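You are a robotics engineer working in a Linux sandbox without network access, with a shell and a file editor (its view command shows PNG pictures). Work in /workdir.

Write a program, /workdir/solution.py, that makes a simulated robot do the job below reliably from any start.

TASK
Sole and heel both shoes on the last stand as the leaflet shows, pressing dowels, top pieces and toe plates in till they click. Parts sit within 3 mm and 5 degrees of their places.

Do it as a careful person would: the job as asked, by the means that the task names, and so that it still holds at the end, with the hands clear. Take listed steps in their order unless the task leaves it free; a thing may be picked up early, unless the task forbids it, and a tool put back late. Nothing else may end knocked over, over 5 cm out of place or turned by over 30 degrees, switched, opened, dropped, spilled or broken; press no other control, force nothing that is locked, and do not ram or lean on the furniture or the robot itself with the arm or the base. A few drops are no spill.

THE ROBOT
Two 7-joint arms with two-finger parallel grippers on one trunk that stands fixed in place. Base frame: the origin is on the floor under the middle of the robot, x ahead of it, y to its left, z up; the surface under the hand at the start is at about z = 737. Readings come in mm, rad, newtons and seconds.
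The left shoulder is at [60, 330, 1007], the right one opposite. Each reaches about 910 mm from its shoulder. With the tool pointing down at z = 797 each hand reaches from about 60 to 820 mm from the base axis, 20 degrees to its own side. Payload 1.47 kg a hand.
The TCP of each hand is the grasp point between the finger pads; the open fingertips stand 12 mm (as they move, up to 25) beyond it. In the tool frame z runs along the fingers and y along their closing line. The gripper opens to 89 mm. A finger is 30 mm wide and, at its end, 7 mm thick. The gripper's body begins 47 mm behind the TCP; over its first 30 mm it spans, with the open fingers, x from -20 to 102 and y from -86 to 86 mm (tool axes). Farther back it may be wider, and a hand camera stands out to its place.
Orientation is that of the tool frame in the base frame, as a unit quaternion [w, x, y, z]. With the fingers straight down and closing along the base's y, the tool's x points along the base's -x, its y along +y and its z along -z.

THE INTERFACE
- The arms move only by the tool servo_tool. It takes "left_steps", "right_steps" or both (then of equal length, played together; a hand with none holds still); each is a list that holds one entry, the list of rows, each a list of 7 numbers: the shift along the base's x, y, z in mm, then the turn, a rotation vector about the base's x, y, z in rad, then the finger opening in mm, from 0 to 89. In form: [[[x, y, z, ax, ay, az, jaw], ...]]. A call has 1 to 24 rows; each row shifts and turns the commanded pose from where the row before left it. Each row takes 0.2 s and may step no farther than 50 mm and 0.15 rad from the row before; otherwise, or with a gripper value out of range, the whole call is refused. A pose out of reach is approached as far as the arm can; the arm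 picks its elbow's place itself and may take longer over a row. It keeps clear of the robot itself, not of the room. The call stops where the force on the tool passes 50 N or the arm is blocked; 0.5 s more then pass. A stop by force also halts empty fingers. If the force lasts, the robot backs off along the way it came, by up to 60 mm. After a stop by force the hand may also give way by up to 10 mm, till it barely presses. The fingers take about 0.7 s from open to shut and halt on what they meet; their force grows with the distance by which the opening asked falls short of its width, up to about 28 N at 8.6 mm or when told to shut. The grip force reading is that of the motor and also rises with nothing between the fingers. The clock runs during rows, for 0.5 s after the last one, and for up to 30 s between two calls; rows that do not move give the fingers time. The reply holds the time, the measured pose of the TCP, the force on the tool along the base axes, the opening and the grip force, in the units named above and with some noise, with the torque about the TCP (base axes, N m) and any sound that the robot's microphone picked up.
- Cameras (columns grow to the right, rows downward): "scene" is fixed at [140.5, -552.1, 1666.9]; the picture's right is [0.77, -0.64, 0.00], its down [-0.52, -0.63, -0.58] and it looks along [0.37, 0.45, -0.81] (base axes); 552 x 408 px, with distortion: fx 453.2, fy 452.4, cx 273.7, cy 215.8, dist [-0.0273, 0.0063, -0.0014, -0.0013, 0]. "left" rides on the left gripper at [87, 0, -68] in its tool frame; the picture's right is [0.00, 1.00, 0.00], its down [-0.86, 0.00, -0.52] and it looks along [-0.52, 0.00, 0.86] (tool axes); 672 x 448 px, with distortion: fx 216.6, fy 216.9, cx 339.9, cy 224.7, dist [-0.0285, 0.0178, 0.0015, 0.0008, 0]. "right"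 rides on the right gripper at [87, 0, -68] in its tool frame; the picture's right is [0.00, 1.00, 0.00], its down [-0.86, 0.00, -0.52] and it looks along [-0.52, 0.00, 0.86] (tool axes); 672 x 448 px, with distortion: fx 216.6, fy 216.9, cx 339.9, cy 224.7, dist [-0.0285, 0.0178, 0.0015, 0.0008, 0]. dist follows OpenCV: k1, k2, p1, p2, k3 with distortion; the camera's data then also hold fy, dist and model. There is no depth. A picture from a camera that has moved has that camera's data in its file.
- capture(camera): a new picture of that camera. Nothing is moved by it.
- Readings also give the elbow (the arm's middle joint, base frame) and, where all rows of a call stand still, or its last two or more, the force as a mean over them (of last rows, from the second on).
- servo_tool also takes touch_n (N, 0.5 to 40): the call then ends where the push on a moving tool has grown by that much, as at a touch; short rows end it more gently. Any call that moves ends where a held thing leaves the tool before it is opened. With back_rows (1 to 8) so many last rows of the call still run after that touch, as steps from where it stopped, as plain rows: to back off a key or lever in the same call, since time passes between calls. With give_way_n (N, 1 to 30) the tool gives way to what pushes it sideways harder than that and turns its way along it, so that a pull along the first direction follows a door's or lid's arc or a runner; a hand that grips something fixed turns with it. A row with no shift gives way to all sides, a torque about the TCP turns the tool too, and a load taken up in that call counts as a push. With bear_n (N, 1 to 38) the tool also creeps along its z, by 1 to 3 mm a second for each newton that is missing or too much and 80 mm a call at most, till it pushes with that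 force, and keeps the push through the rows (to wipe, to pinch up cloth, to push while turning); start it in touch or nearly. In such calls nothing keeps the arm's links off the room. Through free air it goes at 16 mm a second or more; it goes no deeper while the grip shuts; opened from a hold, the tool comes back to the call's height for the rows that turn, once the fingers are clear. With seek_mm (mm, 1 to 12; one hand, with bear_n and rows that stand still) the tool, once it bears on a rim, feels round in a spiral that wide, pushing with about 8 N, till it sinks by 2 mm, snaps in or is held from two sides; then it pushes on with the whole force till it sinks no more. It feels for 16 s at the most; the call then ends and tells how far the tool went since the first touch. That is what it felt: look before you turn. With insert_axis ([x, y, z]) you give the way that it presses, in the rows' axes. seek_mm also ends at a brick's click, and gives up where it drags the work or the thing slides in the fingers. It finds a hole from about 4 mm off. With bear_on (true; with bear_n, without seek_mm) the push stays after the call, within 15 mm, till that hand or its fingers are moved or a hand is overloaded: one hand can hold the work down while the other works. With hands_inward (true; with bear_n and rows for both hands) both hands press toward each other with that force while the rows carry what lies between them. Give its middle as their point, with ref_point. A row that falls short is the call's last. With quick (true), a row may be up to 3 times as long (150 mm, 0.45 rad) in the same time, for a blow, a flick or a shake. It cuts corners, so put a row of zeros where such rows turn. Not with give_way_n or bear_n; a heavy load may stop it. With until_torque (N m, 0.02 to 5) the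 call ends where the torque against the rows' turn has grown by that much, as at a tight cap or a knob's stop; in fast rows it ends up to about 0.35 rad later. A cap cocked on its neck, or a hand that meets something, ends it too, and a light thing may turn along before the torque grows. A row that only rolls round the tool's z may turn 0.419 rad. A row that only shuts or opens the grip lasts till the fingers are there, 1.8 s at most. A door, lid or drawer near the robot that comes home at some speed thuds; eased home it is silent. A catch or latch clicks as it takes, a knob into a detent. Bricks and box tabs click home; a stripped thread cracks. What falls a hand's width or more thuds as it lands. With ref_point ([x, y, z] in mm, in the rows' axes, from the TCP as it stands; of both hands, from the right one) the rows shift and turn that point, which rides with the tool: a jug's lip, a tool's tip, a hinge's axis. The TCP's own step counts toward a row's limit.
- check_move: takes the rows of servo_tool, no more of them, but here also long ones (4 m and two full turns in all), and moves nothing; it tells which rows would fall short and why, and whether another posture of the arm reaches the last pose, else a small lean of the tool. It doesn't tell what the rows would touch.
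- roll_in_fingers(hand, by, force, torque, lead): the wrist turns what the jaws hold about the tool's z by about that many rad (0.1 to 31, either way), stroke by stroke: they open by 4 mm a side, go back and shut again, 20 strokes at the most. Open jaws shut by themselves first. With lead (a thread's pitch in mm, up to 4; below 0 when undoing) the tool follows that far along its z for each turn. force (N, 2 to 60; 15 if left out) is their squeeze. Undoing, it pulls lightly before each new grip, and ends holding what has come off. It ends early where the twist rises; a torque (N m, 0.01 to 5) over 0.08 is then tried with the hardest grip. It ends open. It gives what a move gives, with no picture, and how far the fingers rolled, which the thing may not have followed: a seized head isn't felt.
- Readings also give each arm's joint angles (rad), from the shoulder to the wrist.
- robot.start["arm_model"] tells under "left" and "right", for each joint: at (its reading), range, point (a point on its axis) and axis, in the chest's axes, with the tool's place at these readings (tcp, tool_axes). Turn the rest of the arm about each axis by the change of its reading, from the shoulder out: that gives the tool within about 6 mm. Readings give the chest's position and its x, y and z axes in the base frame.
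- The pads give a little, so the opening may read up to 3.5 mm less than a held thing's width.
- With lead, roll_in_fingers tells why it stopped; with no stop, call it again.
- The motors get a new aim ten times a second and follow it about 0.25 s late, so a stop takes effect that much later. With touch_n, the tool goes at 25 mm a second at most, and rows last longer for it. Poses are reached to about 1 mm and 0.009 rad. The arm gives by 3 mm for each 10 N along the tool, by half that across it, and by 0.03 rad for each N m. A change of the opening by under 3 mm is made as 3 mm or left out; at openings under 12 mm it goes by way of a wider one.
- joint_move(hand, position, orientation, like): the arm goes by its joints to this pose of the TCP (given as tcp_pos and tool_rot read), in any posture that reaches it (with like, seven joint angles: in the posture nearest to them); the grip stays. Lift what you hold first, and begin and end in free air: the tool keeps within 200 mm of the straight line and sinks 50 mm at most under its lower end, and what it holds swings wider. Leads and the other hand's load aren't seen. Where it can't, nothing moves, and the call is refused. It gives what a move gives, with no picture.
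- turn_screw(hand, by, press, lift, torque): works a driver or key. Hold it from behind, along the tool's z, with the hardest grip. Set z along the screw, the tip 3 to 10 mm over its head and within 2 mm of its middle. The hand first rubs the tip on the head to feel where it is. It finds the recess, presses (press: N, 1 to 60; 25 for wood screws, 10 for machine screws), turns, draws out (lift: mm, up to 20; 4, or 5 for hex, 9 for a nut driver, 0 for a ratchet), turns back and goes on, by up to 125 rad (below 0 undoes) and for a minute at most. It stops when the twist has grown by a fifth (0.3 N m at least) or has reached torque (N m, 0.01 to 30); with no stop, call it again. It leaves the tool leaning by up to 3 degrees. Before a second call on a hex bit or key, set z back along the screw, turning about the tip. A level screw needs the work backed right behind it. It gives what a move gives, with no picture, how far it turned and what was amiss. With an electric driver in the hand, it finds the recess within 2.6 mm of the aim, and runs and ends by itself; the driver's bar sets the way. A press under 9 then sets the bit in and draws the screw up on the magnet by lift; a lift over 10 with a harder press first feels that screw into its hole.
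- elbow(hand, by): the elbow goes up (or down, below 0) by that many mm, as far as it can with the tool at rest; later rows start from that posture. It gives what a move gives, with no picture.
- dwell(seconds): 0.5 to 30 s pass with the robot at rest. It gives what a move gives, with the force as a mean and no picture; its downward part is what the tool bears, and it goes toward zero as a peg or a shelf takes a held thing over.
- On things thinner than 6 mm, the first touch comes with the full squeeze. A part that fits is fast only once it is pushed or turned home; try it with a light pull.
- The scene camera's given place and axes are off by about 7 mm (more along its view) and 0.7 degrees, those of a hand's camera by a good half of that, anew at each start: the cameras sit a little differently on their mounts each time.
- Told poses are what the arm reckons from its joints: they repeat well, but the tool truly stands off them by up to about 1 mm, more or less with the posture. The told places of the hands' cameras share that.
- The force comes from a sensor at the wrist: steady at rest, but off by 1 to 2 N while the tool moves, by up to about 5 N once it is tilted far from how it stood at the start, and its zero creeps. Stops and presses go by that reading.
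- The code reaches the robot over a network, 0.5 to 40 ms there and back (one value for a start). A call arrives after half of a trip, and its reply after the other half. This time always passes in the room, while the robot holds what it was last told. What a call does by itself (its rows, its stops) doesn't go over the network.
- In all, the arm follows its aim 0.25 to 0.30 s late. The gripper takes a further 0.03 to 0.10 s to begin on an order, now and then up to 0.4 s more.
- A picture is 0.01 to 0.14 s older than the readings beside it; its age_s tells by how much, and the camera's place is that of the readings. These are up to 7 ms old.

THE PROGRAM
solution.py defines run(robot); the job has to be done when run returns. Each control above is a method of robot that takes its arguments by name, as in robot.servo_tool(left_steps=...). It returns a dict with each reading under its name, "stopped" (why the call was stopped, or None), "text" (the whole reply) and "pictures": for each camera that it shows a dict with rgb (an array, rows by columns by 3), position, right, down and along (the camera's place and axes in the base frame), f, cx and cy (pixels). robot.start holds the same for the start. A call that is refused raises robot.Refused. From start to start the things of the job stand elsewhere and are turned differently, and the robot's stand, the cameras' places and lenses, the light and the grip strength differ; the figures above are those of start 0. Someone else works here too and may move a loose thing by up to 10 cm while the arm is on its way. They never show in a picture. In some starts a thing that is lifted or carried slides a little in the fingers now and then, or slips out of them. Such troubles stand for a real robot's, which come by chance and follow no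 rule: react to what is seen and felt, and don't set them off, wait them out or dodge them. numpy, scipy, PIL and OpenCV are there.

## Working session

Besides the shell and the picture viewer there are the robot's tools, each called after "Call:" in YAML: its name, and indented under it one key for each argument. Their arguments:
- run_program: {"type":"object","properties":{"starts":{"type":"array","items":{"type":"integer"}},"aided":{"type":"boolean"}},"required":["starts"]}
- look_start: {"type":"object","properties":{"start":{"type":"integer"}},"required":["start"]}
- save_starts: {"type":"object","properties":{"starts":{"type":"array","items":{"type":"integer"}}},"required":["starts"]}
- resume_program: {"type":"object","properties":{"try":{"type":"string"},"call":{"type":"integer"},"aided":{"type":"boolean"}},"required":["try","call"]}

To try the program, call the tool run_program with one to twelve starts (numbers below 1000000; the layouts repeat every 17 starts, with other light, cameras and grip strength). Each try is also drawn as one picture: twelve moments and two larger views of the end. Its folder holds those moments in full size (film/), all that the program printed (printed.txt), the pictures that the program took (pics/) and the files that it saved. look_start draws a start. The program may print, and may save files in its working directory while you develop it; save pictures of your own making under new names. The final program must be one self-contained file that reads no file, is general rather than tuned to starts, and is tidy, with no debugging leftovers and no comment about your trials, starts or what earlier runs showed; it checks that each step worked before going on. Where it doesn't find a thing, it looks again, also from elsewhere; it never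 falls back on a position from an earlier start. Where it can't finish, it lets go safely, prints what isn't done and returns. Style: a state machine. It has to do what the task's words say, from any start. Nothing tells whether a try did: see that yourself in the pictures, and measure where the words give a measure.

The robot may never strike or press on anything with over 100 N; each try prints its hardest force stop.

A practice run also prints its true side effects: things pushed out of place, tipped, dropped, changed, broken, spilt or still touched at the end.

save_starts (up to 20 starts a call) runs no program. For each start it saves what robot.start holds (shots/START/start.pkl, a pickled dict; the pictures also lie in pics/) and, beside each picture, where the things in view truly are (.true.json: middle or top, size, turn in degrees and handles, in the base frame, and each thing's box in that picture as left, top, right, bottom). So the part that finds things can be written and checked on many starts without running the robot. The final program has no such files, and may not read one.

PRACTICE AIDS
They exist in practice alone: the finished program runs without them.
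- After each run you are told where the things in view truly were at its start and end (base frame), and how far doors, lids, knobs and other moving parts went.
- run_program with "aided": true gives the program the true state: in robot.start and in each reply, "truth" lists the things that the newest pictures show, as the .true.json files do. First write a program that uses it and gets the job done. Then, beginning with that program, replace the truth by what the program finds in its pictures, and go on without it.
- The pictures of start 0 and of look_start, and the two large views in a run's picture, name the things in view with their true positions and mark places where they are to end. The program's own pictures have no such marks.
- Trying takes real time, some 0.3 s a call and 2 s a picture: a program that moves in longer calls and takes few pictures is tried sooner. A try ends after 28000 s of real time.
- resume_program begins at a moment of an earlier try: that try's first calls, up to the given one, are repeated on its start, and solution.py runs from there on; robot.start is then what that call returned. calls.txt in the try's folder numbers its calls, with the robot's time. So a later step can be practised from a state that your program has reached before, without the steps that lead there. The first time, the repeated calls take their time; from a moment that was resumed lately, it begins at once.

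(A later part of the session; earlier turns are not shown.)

```bash
cd /workdir && cat src/f_job.py
```

```text
# ---------------------------------------------------------------- the job

# A step of the leaflet on one shoe: the part's place in the shoe's axes, how far it slides along
# its z to get there, and whether it has to click.
Step = namedtuple("Step", "side shape place entry clicks")

# Where to look for a missing part: a point in the stand's axes, and the camera's lean from there.
SEARCH_ROUND = [
    ((130, 90, -115), (0, 1.2)), ((130, -90, -115), (0, -1.2)), ((60, 450, -115), (0, 0)),
    ((60, -450, -115), (0, 0)), ((300, 130, -115), (0, 0)), ((260, -200, -115), (0, 0)),
    ((-40, 200, -115), (0, 0)), ((-40, -200, -115), (0, 0)), ((270, 420, -115), (0, 0)),
    ((220, -450, -115), (0, 0)), ((-40, 0, -115), (-0.4, 0)), ((210, 0, -115), (0.7, 0)),
    ((100, 0, 12), (0, 0)), ((130, 280, -110), (0, 0)), ((110, -280, -110), (0, 0))]
MOST_SETBACKS = 13                        # in any one step


def leaflet_steps():
    """Every step, on both shoes before the next; the shoes take turns to be first."""

    def stages(side):
        toe = frame(TOE_HOLE[0], MIRROR[side] * TOE_HOLE[1], RISE + 9)
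        return [[Step(side, SHANK, frame(87, 0, rise(87), pitch=-SLOPE), 3.5, False)],
                [Step(side, CORKS[side], frame(z=RISE), 4.0, False)],
                [Step(side, DOWEL, frame(x, 0, 7), 13.0, True) for x in DOWEL_HOLES],
                [Step(side, SOLES[side], frame(z=5), 27.0, False)],
                [Step(side, DARK_LIFT, frame(z=11), 22.0, False)],
                [Step(side, PALE_LIFT, frame(z=17), 16.0, False)],
                [Step(side, DARK_LIFT, frame(z=23), 10.0, False)],
                [Step(side, TOP_PIECE, frame(z=32), 4.5, True)],
                [Step(side, TOE_PLATE, toe, 12.0, True)]]

    steps = []
    for number, (right, left) in enumerate(zip(stages("right"), stages("left"))):
        steps += left + right if number % 2 else right + left
    return steps


class Job:
    """The state machine: each state is a method that returns the next state."""

    def __init__(self, robot):
        self.link = Link(robot)
        self.arms = {side: Arm(self.link, side) for side in ("left", "right")}
        self.steps = leaflet_steps()
        self.bench = self.arm = self.hold = None
        self.errand = None                # what is to be done with the part once it is gripped
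        self.held = None                  # the pose of the part in the tool's axes
        self.place = None                 # where it is to be inserted, in the shoe's axes
        self.target = None                # the same in the base frame, as last seen
        self.failures = []                # the hold of each setback in this step
        self.visited = []                 # the eye points from which its part has been looked for
        self.unsurveyed = []              # the sides of the bench that have to be looked over
        self.wary = False                 # whether the last way was barred
        self.presses = 0

    def run(self, state):
        while state:
            try:
                state = state()
            except Setback as setback:
                print("Setback:", setback)
                state = self.recover

    # -- helpers

    @property
    def step(self):
        return self.steps[0]

    @property
    def part(self):
        return self.hold.part

    @property
    def shoe(self):
        return shoe_on(self.arm.stand, self.step.side)

    @property
    def normal(self):
        return (self.shoe @ self.step.place)[:3, 2]

    @property
    def entry(self):
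        """The pose down to which the part is brought in the fingers."""
        return self.shoe @ self.step.place @ frame(z=min(self.step.entry, 7) - 1)

    @property
    def pegged(self):
        """Whether a peg leads the part to its place; the others are dropped into pockets."""
        return self.step.entry > 4

    @property
    def soled(self):
        return any(part.shape is SOLES[self.step.side] for part in self.bench.fitted)

    def loose(self, shape):
        return [part for part in self.bench.loose if part.shape is shape]

    def missing(self):
        """The shapes of which fewer are known than needed."""
        needed = [step.shape for step in self.steps]
        return [shape for shape in dict.fromkeys(needed) if len(self.loose(shape)) < needed.count(shape)]

    def holding(self):
        """Whether the part is in the fingers; in a makeshift grip it may have turned to a narrower side."""
        if self.held is None:
            return False
        grip = self.hold.grip
        return (grip.width - 5.5 if grip.at else 3) < self.arm.opening < grip.width + 3.5

    def times_failed(self, hold):
        """How often this hold has failed in this step; another by the same grip counts as half."""
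        return sum(1 if (other.arm, other.manner[:2]) == (hold.arm, hold.manner[:2]) else 0.5
                   for other in self.failures if other and other.grip[:3] == hold.grip[:3])

    def travel(self, goal, step=32.0):
        """Take the hand to a pose by a free way; where it can't get there, take it back."""
        arm, carrying = self.arm, self.held is not None
        load = apply(self.held, self.part.shape.cloud[::3]) if carrying else None
        obstacles = self.bench.obstacles(self.part if carrying else None)
        start = arm.tool
        for _ in range(3):
            arm.aim = arm.tool
            poses, tight = route(arm, goal, obstacles, load)
            if tight: print("tight")  # DEBUG
            stopped = arm.move(poses, step, rest=1, **({"touch_n": 10} if tight or self.wary else {}))
            push = arm.reading("contact_force")
            self.wary = bool(stopped) or norm(push) > 8
            if norm(push) > 8:
                arm.move([shifted(arm.tool, 15 * unit(push))])
                raise Setback("the hand has met something")
            if step > 30:
                arm.raise_elbow()
            if stopped not in (None, FELL_SHORT):
                raise Setback(stopped)
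            if arm.miss(goal) < 8:
                return
        arm.move(route(arm, start, obstacles, load)[0], touch_n=6)
        arm.move([arm.within_reach(shifted(arm.tool, max((arm.rest - arm.tool)[2, 3], 0) * UP))], touch_n=6)
        if clearance(arm, arm.tool, arm.jaw, obstacles, load) > 70:
            arm.unwind()
        raise Setback("the arm does not get there")

    def use(self, arm):
        """Bring the other arm to rest, and this one into an easy posture if it has wound itself up."""
        if self.arm not in (None, arm):
            self.travel(self.arm.rest)
        self.arm = arm
        if abs(arm.joints[[0, 2, 4]]).max() > 110:
            self.travel(arm.rest)
            arm.unwind()

    def look(self):
        return self.arm.look(self.bench.fixtures())

    def scan(self, point, distance, direction=UP):
        """Two views of a point from either side of a direction, or none where the arm can't."""
        arm = self.arm
        aside = unit(np.cross(UP, point - arm.shoulder + 1e4 * direction))
        tools = [viewpoint(arm, point, point + distance * unit(direction + way * aside),
                           self.bench.obstacles()) for way in (-0.25, 0.25)]
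        if any(tool is None for tool in tools):
            return []
        arm.jaw, views = WIDE_OPEN, []
        for tool in sorted(tools, key=lambda t: norm(t[:3, 3] - arm.tool[:3, 3])):
            self.travel(tool)
            views.append(self.look())
        return views

    def next_lookout(self):
        """The point and the eye of the next look for the step's part: leads first, then a round."""
        bench, shape = self.bench, self.step.shape
        known = [part for part in bench.loose + bench.fitted if part.shape is shape]
        leads = ((lead.point, lead.point + lead.distance * open_side(lead.point, bench.fixtures()))
                 for lead in bench.leads if lead.shape is shape
                 and all(norm(lead.point - part.centre) > 25 for part in known))
        rounds = (apply(bench.stand, [point, point + distance * unit(np.r_[lean, 1.0])])
                  for distance in (230, 300) for point, lean in SEARCH_ROUND)
        for point, eye in itertools.chain(leads, rounds):
            if all(norm(eye - other) > 45 for other in self.visited):
                return point, eye
        return None

    def errands(self, part):
        """What may be done with a part, the shortest detour first: its cost, its kind and the ways."""
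        shape, entry, arms, obstacles = part.shape, self.entry, self.arms.values(), self.bench.obstacles(part)
        takes = takes_by(shape.grips, arms, part)
        if not self.pegged and shape.apart(part.pose, self.shoe @ self.step.place) < 3.5:
            raised = ways_to_hold(takes, Part(shape, entry), obstacles, [entry])
            yield 0, "press", (hold._replace(part=part) for hold in raised)
        yield 0, "insert", ways_to_hold(takes, part, obstacles, [entry])
        if shape is not DOWEL:
            rolled = takes_by(shape.grips, arms, part, (-7, -4, 4, 7))
            yield 40, "insert", ways_to_hold(rolled, part, obstacles, [entry])
        if shape not in SOLES.values():
            ball, heel = self.shoe @ frame(160, 0, RISE + 5 * self.soled), self.shoe @ frame(16, 0, 32)
            stops = stopovers(arms, part, obstacles, entry, [ball, heel] if shape is TOE_PLATE else [ball])
            takes += takes_by(END_GRIPS.get(shape, []), arms, part)
            yield 120, "set down", ways_to_hold(takes, part, obstacles, stops)
            if shape is TOE_PLATE:
                askew = [entry @ frame(yaw=yaw) for yaw in range(45, 360, 45)]
                yield 180, "insert", ways_to_hold(takes, part, obstacles, askew)
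            takes = list(makeshift_takes(arms, part, obstacles))
            yield 180, "set down", ways_to_hold(takes, part, obstacles, stops)
            rest = min(shape.rests, key=lambda pitch: tilt_of(part.pose @ frame(pitch=-pitch)))
            stops = [shifted(shape.lying(ball, yaw, rest), 4 * UP) for yaw in range(0, 360, 45)]
            yield 280, "set down", ways_to_hold(takes, part, obstacles,
                                                [stop for stop in stops if shape.apart(stop, part.pose) > shape.radius])
        yield 280, "slide", ways_to_slide(arms, part, self.bench, entry)
        for rank, other in enumerate(self.bench.neighbours(part)):
            takes, spots = takes_by(other.shape.grips, arms, other), self.bench.free_spots(other, part)
            yield 330 + 50 * rank, "set down", ways_to_hold(takes, other, self.bench.obstacles(other), spots)

    def seen_shoe(self, view, pose):
        """The shoe's pose as a view shows it, in which the part is at the given pose."""
        side, soled = self.step.side, self.soled
        view.hide([apply(pose, self.part.shape.cloud)])
        mark, offset = (SOLES[side], frame(z=5)) if soled else (SHOES[side], frame())
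        slack = [1, 1, 0.6, 0.2, 0.2, 1 if soled else 0.3]
        seen = surest(fit(mark, [view], self.shoe @ offset @ frame(yaw=yaw), slack, 3)
                      for yaw in ((0, -1.5, 1.5) if soled else (0,)))
        return seen.pose @ inverse(offset) if seen.quality > 0.75 and seen.seen > 0.2 else self.shoe

    def lose_part(self):
        """Forget where the part is, and look for it first where it may have fallen."""
        bench, part = self.bench, self.part
        if self.held is not None:
            part.pose, self.held = self.arm.tool @ self.held, None
        high, low = np.r_[part.centre[:2], bench.stand[2, 3] + 15], np.r_[part.centre[:2], bench.level + 12]
        leads = [Lead(part.shape, low, 200), Lead(part.shape, low, 290)]
        if part.centre[2] > high[2] - 30 and bench.fixtures().distance(high[None]) < 60:
            leads.insert(0, Lead(part.shape, high, 170))
        bench.loose.remove(part)
        bench.leads, self.visited = leads + bench.leads, []

    def let_go(self):
        self.part.pose, self.held = self.arm.tool @ self.held, None
        self.arm.ease_jaw(self.hold.opening)
        self.arm.draw_back(self.hold.grip.bite + 16)

    def lay_down(self, pose):
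        """Bring the part over a pose, lower it till it touches, and let it go."""
        arm, goal = self.arm, pose @ inverse(self.held)
        self.travel(arm.within_reach(shifted(goal, 30 * UP)))
        arm.settle(shifted(goal, 20 * UP), touch_n=4)
        arm.move([shifted(goal, -8 * UP)], step=1.5, touch_n=4)
        self.let_go()

    def shove(self, tool, way):
        """Set the shut fingers down at a pose, and push along a level way."""
        arm = self.arm
        arm.ease_jaw(0)
        if arm.move([tool], step=2, touch_n=3):
            arm.draw_back(1)
        arm.move([shifted(arm.aim, way)], step=3, touch_n=10)
        arm.draw_back(20)

    # -- states

    def find_stand(self):
        """Find the shoes in the hand cameras' pictures; where they don't show, look from elsewhere."""
        sightings = []
        for arm in self.arms.values():
            if self.failures:
                shift = [220 + 25 * len(self.failures), 130 * MIRROR[arm.side], 80]
                arm.move(arm.sweep(arm.tool, shifted(DOWN, arm.shoulder + shift)), rest=1)
            view = arm.look()
            plane = frame(550, 0, arm.shoulder[2] - 140)
            sightings += [fit(STAND, [view], guess, [20, 20, 15, 0.7, 0.7, 8], 14)
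                          for guess in sheet_guesses(STAND, view, plane, 330, np.arange(0, 360, 6), 2)]
        best = surest(sightings)
        if best is None or best.quality < 0.65:
            raise Setback("the shoes are not in sight")
        self.bench = Bench(frame(*best.pose[:3, 3], yaw_of(best.pose)))
        for arm in self.arms.values():
            arm.room = self.bench.fixtures()
        self.arm = self.arms["right"]
        return self.calibrate

    def calibrate(self):
        """Look at the shoes from four sides and touch one, to learn how the camera truly sits."""
        arm = next(arm for arm in self.arms.values() if arm.stand is None)
        self.use(arm)
        stand, sightings = self.bench.stand, []
        bearing = np.degrees(np.arctan2(*(stand[:3, 3] - arm.shoulder)[1::-1]))
        arm.jaw = WIDE_OPEN
        for x, y, twist, pitch in ((20, 80, 100, 0), (160, 60, 0, -25), (90, 0, -100, -20), (20, -10, 0, 0)):
            point = apply(shoe_on(stand, arm.side), (x, MIRROR[arm.side] * y, 0))
            tool = frame(yaw=bearing + MIRROR[arm.side] * twist, pitch=pitch) @ DOWN
            self.travel(arm.within_reach(shifted(tool, point - apply(tool, (10, 0, 125)))))
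            view = arm.look()
            seen = fit(STAND, [view], stand, [15, 15, 15, 1, 1, 3], 16)
            seen = fit(STAND, [view], seen.pose, [15, 15, 15, 1, 1, 3], 5)
            if seen.quality > 0.7:
                sightings.append((view, find_edges(view, STAND, seen.pose, 2)))
        if len(sightings) < 3:
            raise Setback("the shoes are not seen well enough")
< truncated lines 298-330 >
...d is None for arm in self.arms.values()):
            return self.calibrate
        if self.step.shape in self.missing() and self.next_lookout():
            return self.search
        return self.plan if self.loose(self.step.shape) else self.give_up

    def search(self):
        point, eye = self.next_lookout()
        self.visited.append(eye)
        self.use(min(self.arms.values(), key=lambda arm: norm(eye - arm.shoulder)))
        views = self.scan(point, norm(eye - point), unit(eye - point))
        if views:
            self.bench.follow_mats(views)
            self.bench.note_parts(self.missing(), views, point, 200, strayed=True)
        return self.find

    def plan(self):
        """Choose a part, where to bring it and how to hold it."""
        shape, bench = self.step.shape, self.bench
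        parts = self.loose(shape)
        parts = [part for part in parts if part.centre[2] > bench.level + 80] or parts
        best, self.hold = np.inf, None
        for part in parts:
            for detour, errand, holds in self.errands(part):
                for hold in holds if detour < best else []:
                    cost = detour + hold.cost + 40 * self.times_failed(hold)
                    if cost < best:
                        best, self.hold, self.errand = cost, hold, errand
                if best < detour + 110:
                    break
        if self.hold is None:
            for part in parts:
                bench.loose.remove(part)
                bench.leads.insert(0, Lead(shape, part.centre, 150))
            raise Setback(f"there is no way to take the {shape.name}")
        self.part.pose = self.hold.pick
        self.place = self.step.place @ inverse(self.entry) @ self.hold.put
        self.use(self.hold.arm)
        return self.approach

    def approach(self):
        """Look at the part from beside its grip and from just over it."""
        arm, hold, part = self.arm, self.hold, self.part
        obstacles, beside = self.bench.obstacles(part), lookout(hold, self.bench.obstacles())
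        if beside is None:
            views = self.scan(part.centre, 170, open_side(part.centre, obstacles)) or [self.look()]
        else:
            arm.jaw = hold.opening
            self.travel(beside)
            views = [arm.look(obstacles)]
        seen = fit(part.shape, views, part.pose, [5, 5, 2, 1, 1, 8], 5)
        if seen.quality > 0.6:
            arm.jaw = hold.opening
            self.travel(arm.within_reach(seen.pose @ hold.tool @ frame(z=-hold.grip.bite - 14)), step=14)
            closer = fit_resting(part.shape, views + [arm.look(obstacles)], seen.pose, 3)
            seen = seen if seen.quality > 0.8 and 0.55 < closer.quality < seen.quality - 0.17 else closer
        if seen.quality <= 0.6:
            self.lose_part()
            raise Setback(f"the {part.shape.name} is not where it was")
        part.pose = seen.pose
        if angle_between(seen.pose[:3, 2], hold.pick[:3, 2]) > 20:
            self.hold = None
            raise Setback(f"the {part.shape.name} does not lie as it seemed to")
        self.hold, self.target, self.presses = hold._replace(pick=seen.pose), self.shoe @ self.place, 0
        return {"slide": self.slide, "press": self.inspect}.get(self.errand, self.grasp)

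    def grasp(self):
        arm, hold = self.arm, self.hold
        if arm.settle(hold.pick @ hold.tool, touch_n=5) and arm.miss(hold.pick @ hold.tool) > 0.6 * hold.grip.bite:
            arm.draw_back(10)
            raise Setback("the fingers do not get round the part")
        self.held = inverse(arm.tool) @ hold.pick
        self.held[1, 3] = inverse(hold.tool)[1, 3]
        arm.ease_jaw(max(hold.grip.width - 12, 0))
        if not hold.grip.at:              # the tips go deeper as they follow a part that turns between them
            arm.move([arm.aim @ frame(z=tip_reach(max(arm.opening, 18)) - tip_reach(18))], step=2)
            arm.ease_jaw(0)
        if self.holding():
            arm.move(way_to_lift(arm, self.part, self.bench), step=8)
        if not self.holding():
            raise Setback("the grip has missed")
        return self.carry

    def slide(self):
        """Push the part along the bench with shut fingers; its mat may be dragged along."""
        hold, part, bench = self.hold, self.part, self.bench
        way = (part.shape.centre(hold.put) - part.centre) * [1, 1, 0]
        self.shove(hold.pick @ hold.tool, way)
        part.pose = shifted(part.pose, way)
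        for side, mat in bench.mats.items():
            if norm(mat[:3, 3] - part.centre) < 220 + part.shape.radius:
                bench.loose = [other for other in bench.loose
                               if other is part or abs(apply(inverse(mat), other.centre)).max() > 165]
                self.unsurveyed.append(side)
        return self.start_afresh

    def carry(self):
        if self.errand != "insert":
            return self.set_down
        over = shifted(self.shoe @ self.place, (self.step.entry + 16) * self.normal)
        self.travel(self.arm.within_reach(over @ inverse(self.held)))
        return self.align

    def set_down(self):
        self.lay_down(self.hold.put)
        return self.start_afresh

    def start_afresh(self):
        if self.part.shape is self.step.shape:
            self.lose_part()
        self.hold = None
        return self.recover

    def align(self):
        """See how the part sits in the fingers and where its place is, in one picture."""
        arm, shape = self.arm, self.part.shape
        view = self.look()
        if not self.holding():
            raise Setback(f"the {shape.name} has left the fingers")
        if shape is not DOWEL:
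            squash = min(arm.opening / self.hold.grip.width, 1) if shape is TOP_PIECE else 1
            seen = fit_held(shape, view, arm.tool, self.held, self.hold.grip.bite, squash)
            if seen.quality < 0.5:
                raise Setback(f"the {shape.name} sits badly in the fingers")
            if shape.apart(seen.pose, self.held) > 1.2: print("slid", (arm.tool @ (seen.pose - self.held))[:3] @ np.r_[shape.middle, 1], turn_vector(seen.pose @ inverse(self.held)))  # DEBUG
            self.held = seen.pose
        self.target = self.seen_shoe(view, arm.tool @ self.held) @ self.place
        return self.insert

    def insert(self):
        """Lower the part into its place; feel round for the hole where it stays on the rim."""
        arm, step, normal = self.arm, self.step, self.normal
        goal = self.target @ inverse(self.held)
        pegged, enough = self.pegged, 7.3 if step.shape is DOWEL else 3.0

        def short():
            return (arm.tool - goal)[:3, 3] @ normal

        def stuck():
            return pegged and short() > enough and self.holding()

        self.link.clicks = 0
        arm.settle(shifted(goal, (step.entry + 2.5) * normal), touch_n=6)
        arm.move([shifted(goal, (step.entry - 5) * normal)], step=1, touch_n=4)
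        inward = -arm.outward(goal) * (step.shape is DOWEL)       # a tight fit makes the arm give outward
        for _ in range(2):
            if stuck():
                arm.move([shifted(goal, (short() - 3) * normal + 0.8 * inward),
                          shifted(goal, -3 * normal + 2 * inward)], step=2, touch_n=8)
        if stuck() and short() < step.entry - 2 and step.shape is TOE_PLATE:
            goal = self.shoe @ self.place @ inverse(self.held)    # the pin draws the sole's toe along
            arm.move([shifted(goal, (short() + 1) * normal), shifted(goal, -3 * normal)], step=1, touch_n=8)
            print("drawn", round(short(), 1))  # DEBUG
        if stuck() and short() < step.entry - 2:
            print("wiggle", round(short(), 1))  # DEBUG
            arm.bear(11)
            arm.bear(1)
        if stuck() and short() > step.entry - 6:
            print("seek", round(short(), 1))  # DEBUG
            arm.move([], rest=3, bear_n=10, seek_mm=5 if short() > step.entry - 2 else 2, insert_axis=(-normal).tolist())
            arm.bear(1)
        print("short", self.part.shape.name, round(short(), 1))  # DEBUG
        if not self.holding() or short() > (0.75 * step.entry if pegged else step.entry + 4):
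            arm.draw_back(step.entry + 10)
            raise Setback(f"the {step.shape.name} does not go in")
        return self.release

    def release(self):
        part = self.part
        self.let_go()
        if part.shape is not DOWEL:
            return self.inspect
        if self.hold.grip is not DOWEL.grips[0]:
            part.pose = self.target
            holds = ways_to_hold(takes_by(DOWEL.grips[:1], [self.arm], part), part, self.bench.fixtures(), [part.pose])
            self.hold = min(holds, key=lambda hold: hold.cost, default=self.hold)
            self.target = DOWEL.twin_near(self.target, self.hold.put)
        return self.press

    def inspect(self):
        """See where the part has come to lie; one that lies far off is taken up again."""
        part, shape = self.part, self.part.shape
        if shape is TOE_PLATE:
            views = self.scan(part.centre, 150) or [self.look()]
            seen = surest(fit(shape, views, self.target @ frame(z=1, yaw=yaw), [2, 2, 2, 0.3, 0.3, 10], 4)
                          for yaw in (0, -15, 15))
        elif self.pegged:
            views = [self.look()]
            seen = fit(shape, views, self.target, [3, 3, 2, 0.3, 0.3, 4], 5)
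        else:
            views = [self.look()]
            seen = surest(fit(shape, views, self.target @ frame(*shift), [3, 3, 1, 3, 3, 4], 5)
                          for shift in ((0, 0, 0), (4, 0, 2), (-4, 0, 2), (0, 4, 2), (0, -4, 2)))
        self.target = shape.twin_near(self.seen_shoe(views[-1], seen.pose) @ self.step.place, seen.pose)
        print("seen", round(seen.quality, 2), shape.centre(seen.pose) - shape.centre(self.target), turn_vector(seen.pose @ inverse(self.target)))  # DEBUG
        if seen.quality < (0.78 - 0.04 * len(self.failures) if shape is TOE_PLATE else 0.5) and not self.link.clicks:
            self.lose_part()
            raise Setback(f"the {shape.name} is not in its place")
        part.pose = seen.pose
        askew = abs(yaw_of(inverse(self.target) @ seen.pose))
        if shape is TOE_PLATE and askew > 2.0 + 0.3 * len(self.failures):
            self.hold = None
            raise Setback(f"the {shape.name} sits askew")
        off = norm((part.centre - shape.centre(self.target))[:2])
        return self.nudge if off > 2.5 - 0.7 * self.presses and not self.pegged else self.press

    def nudge(self):
        """Push a part that rides on the rim of its pocket in, by its raised edge."""
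        arm, shape = self.arm, self.part.shape
        off = (self.part.centre - shape.centre(self.target)) * [1, 1, 0]
        way, raised = -unit(off), Part(shape, self.target @ frame(z=self.step.entry))
        holds = ways_to_hold(pushes([arm], raised, way), raised, self.bench.fixtures(), [raised.pose])
        for hold in sorted(holds, key=lambda hold: hold.cost + 0.3 * arm.miss(hold.pick @ hold.tool))[:1]:
            behind, arm.jaw = shifted(hold.pick @ hold.tool, off - 2 * way), 0.0
            print("nudge", off, round(hold.cost), round(180 - tilt_of(behind)))  # DEBUG
            self.travel(arm.within_reach(shifted(behind, 15 * UP)))
            self.shove(behind, 7.5 * way - off)
        return self.press

    def press(self):
        """Press the part home with the fingertips, and feel how high it stands."""
        arm, part, hold, clicks = self.arm, self.part, self.hold, self.step.clicks
        spread = 0.0 if clicks else max(hold.grip.width - 18, 0)
        on_top = hold.grip._replace(width=spread, bite=0.1)
        home = self.target @ tool_on(part.shape, on_top, hold.manner._replace(roll=0))

        def height():
            return (arm.tool - home)[:3, 3] @ self.normal

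        if height() < 8:
            arm.draw_back(14 - height())
        arm.jaw = spread
        if arm.miss(home) > 35 or norm(turn_vector(home @ inverse(arm.tool))) > 15:
            self.travel(arm.within_reach(shifted(home, 18 * UP)))
        arm.move([shifted(home, 14 * UP)], rest=4)
        arm.aim = blend(arm.aim, arm.tool, 0.8)
        arm.move([shifted(home, -6 * UP)], step=2, touch_n=4)
        felt = height()
        print("before", round(height(), 1))  # DEBUG
        absent, cocked = felt < -2, part.shape is DOWEL and felt > 8.5
        if clicks and not (absent or cocked):
            arm.push_till_click()
            if arm.load: print("pressed", self.link.clicks, arm.load, round(height(), 1))  # DEBUG
        seated = self.link.clicks and height() < 2.2 if clicks else not absent and felt < 1.2 + 0.15 * self.presses
        if not (clicks or seated or absent):
            arm.rub(self.target @ inverse(part.pose) @ arm.tool, 3 + 3 * self.presses)
            print("rubbed", round(height(), 1))  # DEBUG
        arm.draw_back(14)
        if seated:
            return self.next_step
        self.presses += 1
        if absent:
            self.lose_part()
        if absent or cocked or self.presses > (2 if clicks else 3):
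            raise Setback(f"the {part.shape.name} does not go home")
        arm.jaw = hold.opening
        arm.move([arm.within_reach(shifted(home, 22 * UP))], rest=3)
        return self.press if part.shape is DOWEL else self.inspect

    def next_step(self):
        self.part.pose = self.shoe @ self.step.place
        self.bench.loose.remove(self.part)
        self.bench.fitted.append(self.part)
        self.steps.pop(0)
        self.hold, self.failures, self.visited = None, [], []
        return self.find if self.steps else self.finish

    def recover(self):
        """Go on from where a setback has left things."""
        self.failures.append(self.hold)
        if len(self.failures) > MOST_SETBACKS:
            return self.give_up
        if self.holding():
            if sum(other is self.hold for other in self.failures) > 1:
                self.hold, self.errand = self.hold._replace(put=self.hold.pick), "set down"
            return self.carry
        if self.held is not None:
            self.let_go()
            self.lose_part()
        self.hold = None
        return self.find if self.bench else self.find_stand

    def give_up(self):
        print("Not done:", ", ".join(f"{step.shape.name} ({step.side} shoe)" for step in self.steps))
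        if self.holding():
            with contextlib.suppress(Setback):
                self.lay_down(self.hold.pick)
        if self.holding():
            with contextlib.suppress(Setback):
                self.arm.aim = self.arm.tool
                self.arm.move([shifted(self.arm.tool, -200 * UP)], step=4, touch_n=4)
                self.let_go()
        return self.finish

    def finish(self):
        with contextlib.suppress(Setback):
            if self.arm:
                self.travel(self.arm.rest)
        return None


def run(robot):
    job = Job(robot)
    job.run(job.find_stand)
```

```bash
cd /workdir && ./sm.py 051/62 -a 220 | tail -40; ls runs/051_start62 | head; wc runs/051_start62/printed.txt
```

```text
# 051_start62 L11 calls 860 pics 170 real 2253 steps 18
  0 shank R #0: | sh 4.3 | seen 0.93 [-0.7 -0.3 -0.3] [-0.1 -0.6 -0.3] | before -0.6
  1 shank L #65: | sh 3.7 | seen 0.89 [-0.5 0.2 -0.0] [0.1 -0.4 -0.0] | before -0.3
  2 cork filler L #87: | sh 4.6 | seen 0.96 [0.3 0.3 -0.7] [-0.9 0.2 0.2] | before -0.6
  3 cork filler R #109: | sh 4.6 | seen 0.91 [0.1 -1.1 -0.6] [-1.9 -0.2 0.0] | before -0.5
  4 dowel R #131: | sh 4.9 | before 4.9 | pressed 1 26 -1.0
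  5 dowel R #152: | sh 4.7 | before 4.6 | pressed 1 26 -1.3
  6 dowel L #176: | sh 4.7 | before 4.8 | pressed 1 26 -1.3
  7 dowel L #205: | wiggle 9.0 | sh 6.0 | before 5.7 | pressed 1 38 -2.2
  8 sole L #232: | HOLD l 103 53 (0, 0, 0, 0) | tight | tight | sh 0.7 | seen 0.93 [-0.2 -0. 0.1] [0.0 0.0 0.1] | before 0.5
  9 sole R #252: | Setback: the grip has missed | SEARCH | sh 0.0 | seen 0.87 [-0.0 -0.0 -0.1] [-0.0 0.0 0.0] | before 0.4
  10 dark lift R #296: | sh 0.5 | seen 0.9 [-0.0 0.1 0.2] [-0.1 0.0 -0.1] | before 0.4
  11 dark lift L #318: | tight | sh 0.3 | seen 0.87 [-0.2 -0.0 -0.0] [-0. 0.0 -0.0] | before 0.1
  12 pale lift L #338: | sh 0.4 | seen 0.93 [-0.0 -0.4 0.5] [0.1 -0.0 0.1] | before -0.2
  13 pale lift R #361: | sh 0.6 | seen 0.95 [0.0 0.0 0.6] [-0.1 0.0 0.1] | before 0.4
  14 dark lift R #384: | sh 0.2 | seen 0.89 [0.1 -0.5 0.2] [0.1 -0.1 0.1] | before 0.1
  15 dark lift L #407: | HOLD r 117 64 (0, 180, 24, 0) | sh 0.4 | seen 0.94 [-0.4 0.2 0.2] [-0.2 0.0 0.1] | before 0.4
  16 top piece L #436: | sh 1.7 | seen 0.95 [-0.2 0.2 0.9] [0.0 0.0 -0.3] | before 0.9 | pressed 1 38 -0.7
  17 top piece R #463: | HOLD r 106 64 (0, 0, 24, 0) | sh 1.1 | seen 0.89 [-0.2 -0.3 1.1] [-0.0 0. -0.3] | before 0.9 | pressed 1 38 -0.9
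  18 toe plate R #498: | THUD | Setback: the held thing left the tool; the commanded pose is now the m | SEARCH | HOLD l 113 40 (0, 0, 0, 0) | THUD | Setback: the held thing left the tool; the commanded pose is now the m | SE
calls.txt
film
film.png
fits.pkl
log.txt
pics
printed.txt
snaps.pkl
solution.py
view_001.pkl
0 0 0 runs/051_start62/printed.txt
```

```bash
cd /workdir && ./lg.py 051/62 'toe plate' 'NOTHING' 200 | grep -v '^ *$' | sed -n 1,5p; grep -n 'toe plate' runs/051_start62/log.txt | head -5; wc runs/051_start62/log.txt; cat lg.py
```

```text
locate toe plate v[7 8] 5.4s [453.29 428.23 753.01] yaw -114.3 tilt 0.0
locate dowel v[7 8] 7.1s [626.86 363.75 768.68] yaw 0.0 tilt 0.0 [671.71 355.31 767.06] yaw 0.0 tilt 0.0
== find [0] shank right call 22 real 59
== calibrate [0] shank right call 22 real 59
#23 t50 l 11 [-67.1 136.4 63.3] j89 -> [369.9 440.0 1027.4] F [-0.1 -0.2 -0.2] o 88.8 g 0.0 E-9/41/370
48:  locate toe plate v[7, 8] 5.4s [453.29 428.23 753.01] yaw -114.3 tilt 0.0
90:  locate toe plate v[13, 14] 16.8s [ 581.89 -248.46  753.67] yaw 139.7 tilt 0.0
1101:== find [18] toe plate right call 498 real 1031
1102:== plan [18] toe plate right call 498 real 1031
1103:== approach [18] toe plate right call 498 real 1032
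  1830  39010 205166 runs/051_start62/log.txt
#!/usr/bin/env python3
# lg.py run/start 'from regex' 'to regex' [width] : compact slice of a log
import sys,re,glob
d=(glob.glob('/workdir/runs/'+sys.argv[1].replace('/','_start')) or glob.glob(f'/workdir/runs/{sys.argv[1]}*'))[0]
on=False; w=int(sys.argv[4]) if len(sys.argv)>4 else 190
for l in open(d+'/log.txt'):
    if on and re.search(sys.argv[3],l): break
    if not on and re.search(sys.argv[2],l): on=True
    if not on: continue
    if not (len(sys.argv)>5 and 'q' in sys.argv[5]): l=re.sub(r' q567 \[[^]]*\]','',l)
    l=re.sub(r"'stops so far': '[^']*',? ?",'',l)
    l=re.sub(r"'stopped in row[^']*': (\"[^\"]*\"|'[^']*'),? ?",'',l)
    l=re.sub(r'stopped in row (\d+) \(\w+ hand\): the force on the tool changed by as m\w*',r'TOUCH\1',l)
    l=re.sub(r'stopped in row (\d+) \(\w+ hand\):',r'STOP\1',l)
    l=re.sub(r"\{'touch_n': (\d+)\}",r'T\1',l); l=l.replace('{}','').replace('np.float64','')
    l=re.sub(r'Grip\(at=.*?width=([\d.]+).*?\)',r'w\1',l)
    l=re.sub(r'\s+',' ',l).replace('[ ','[').replace(' ]',']').replace(', ',' ').strip()
    if l.startswith('view'): continue
    print(l[:w])
```

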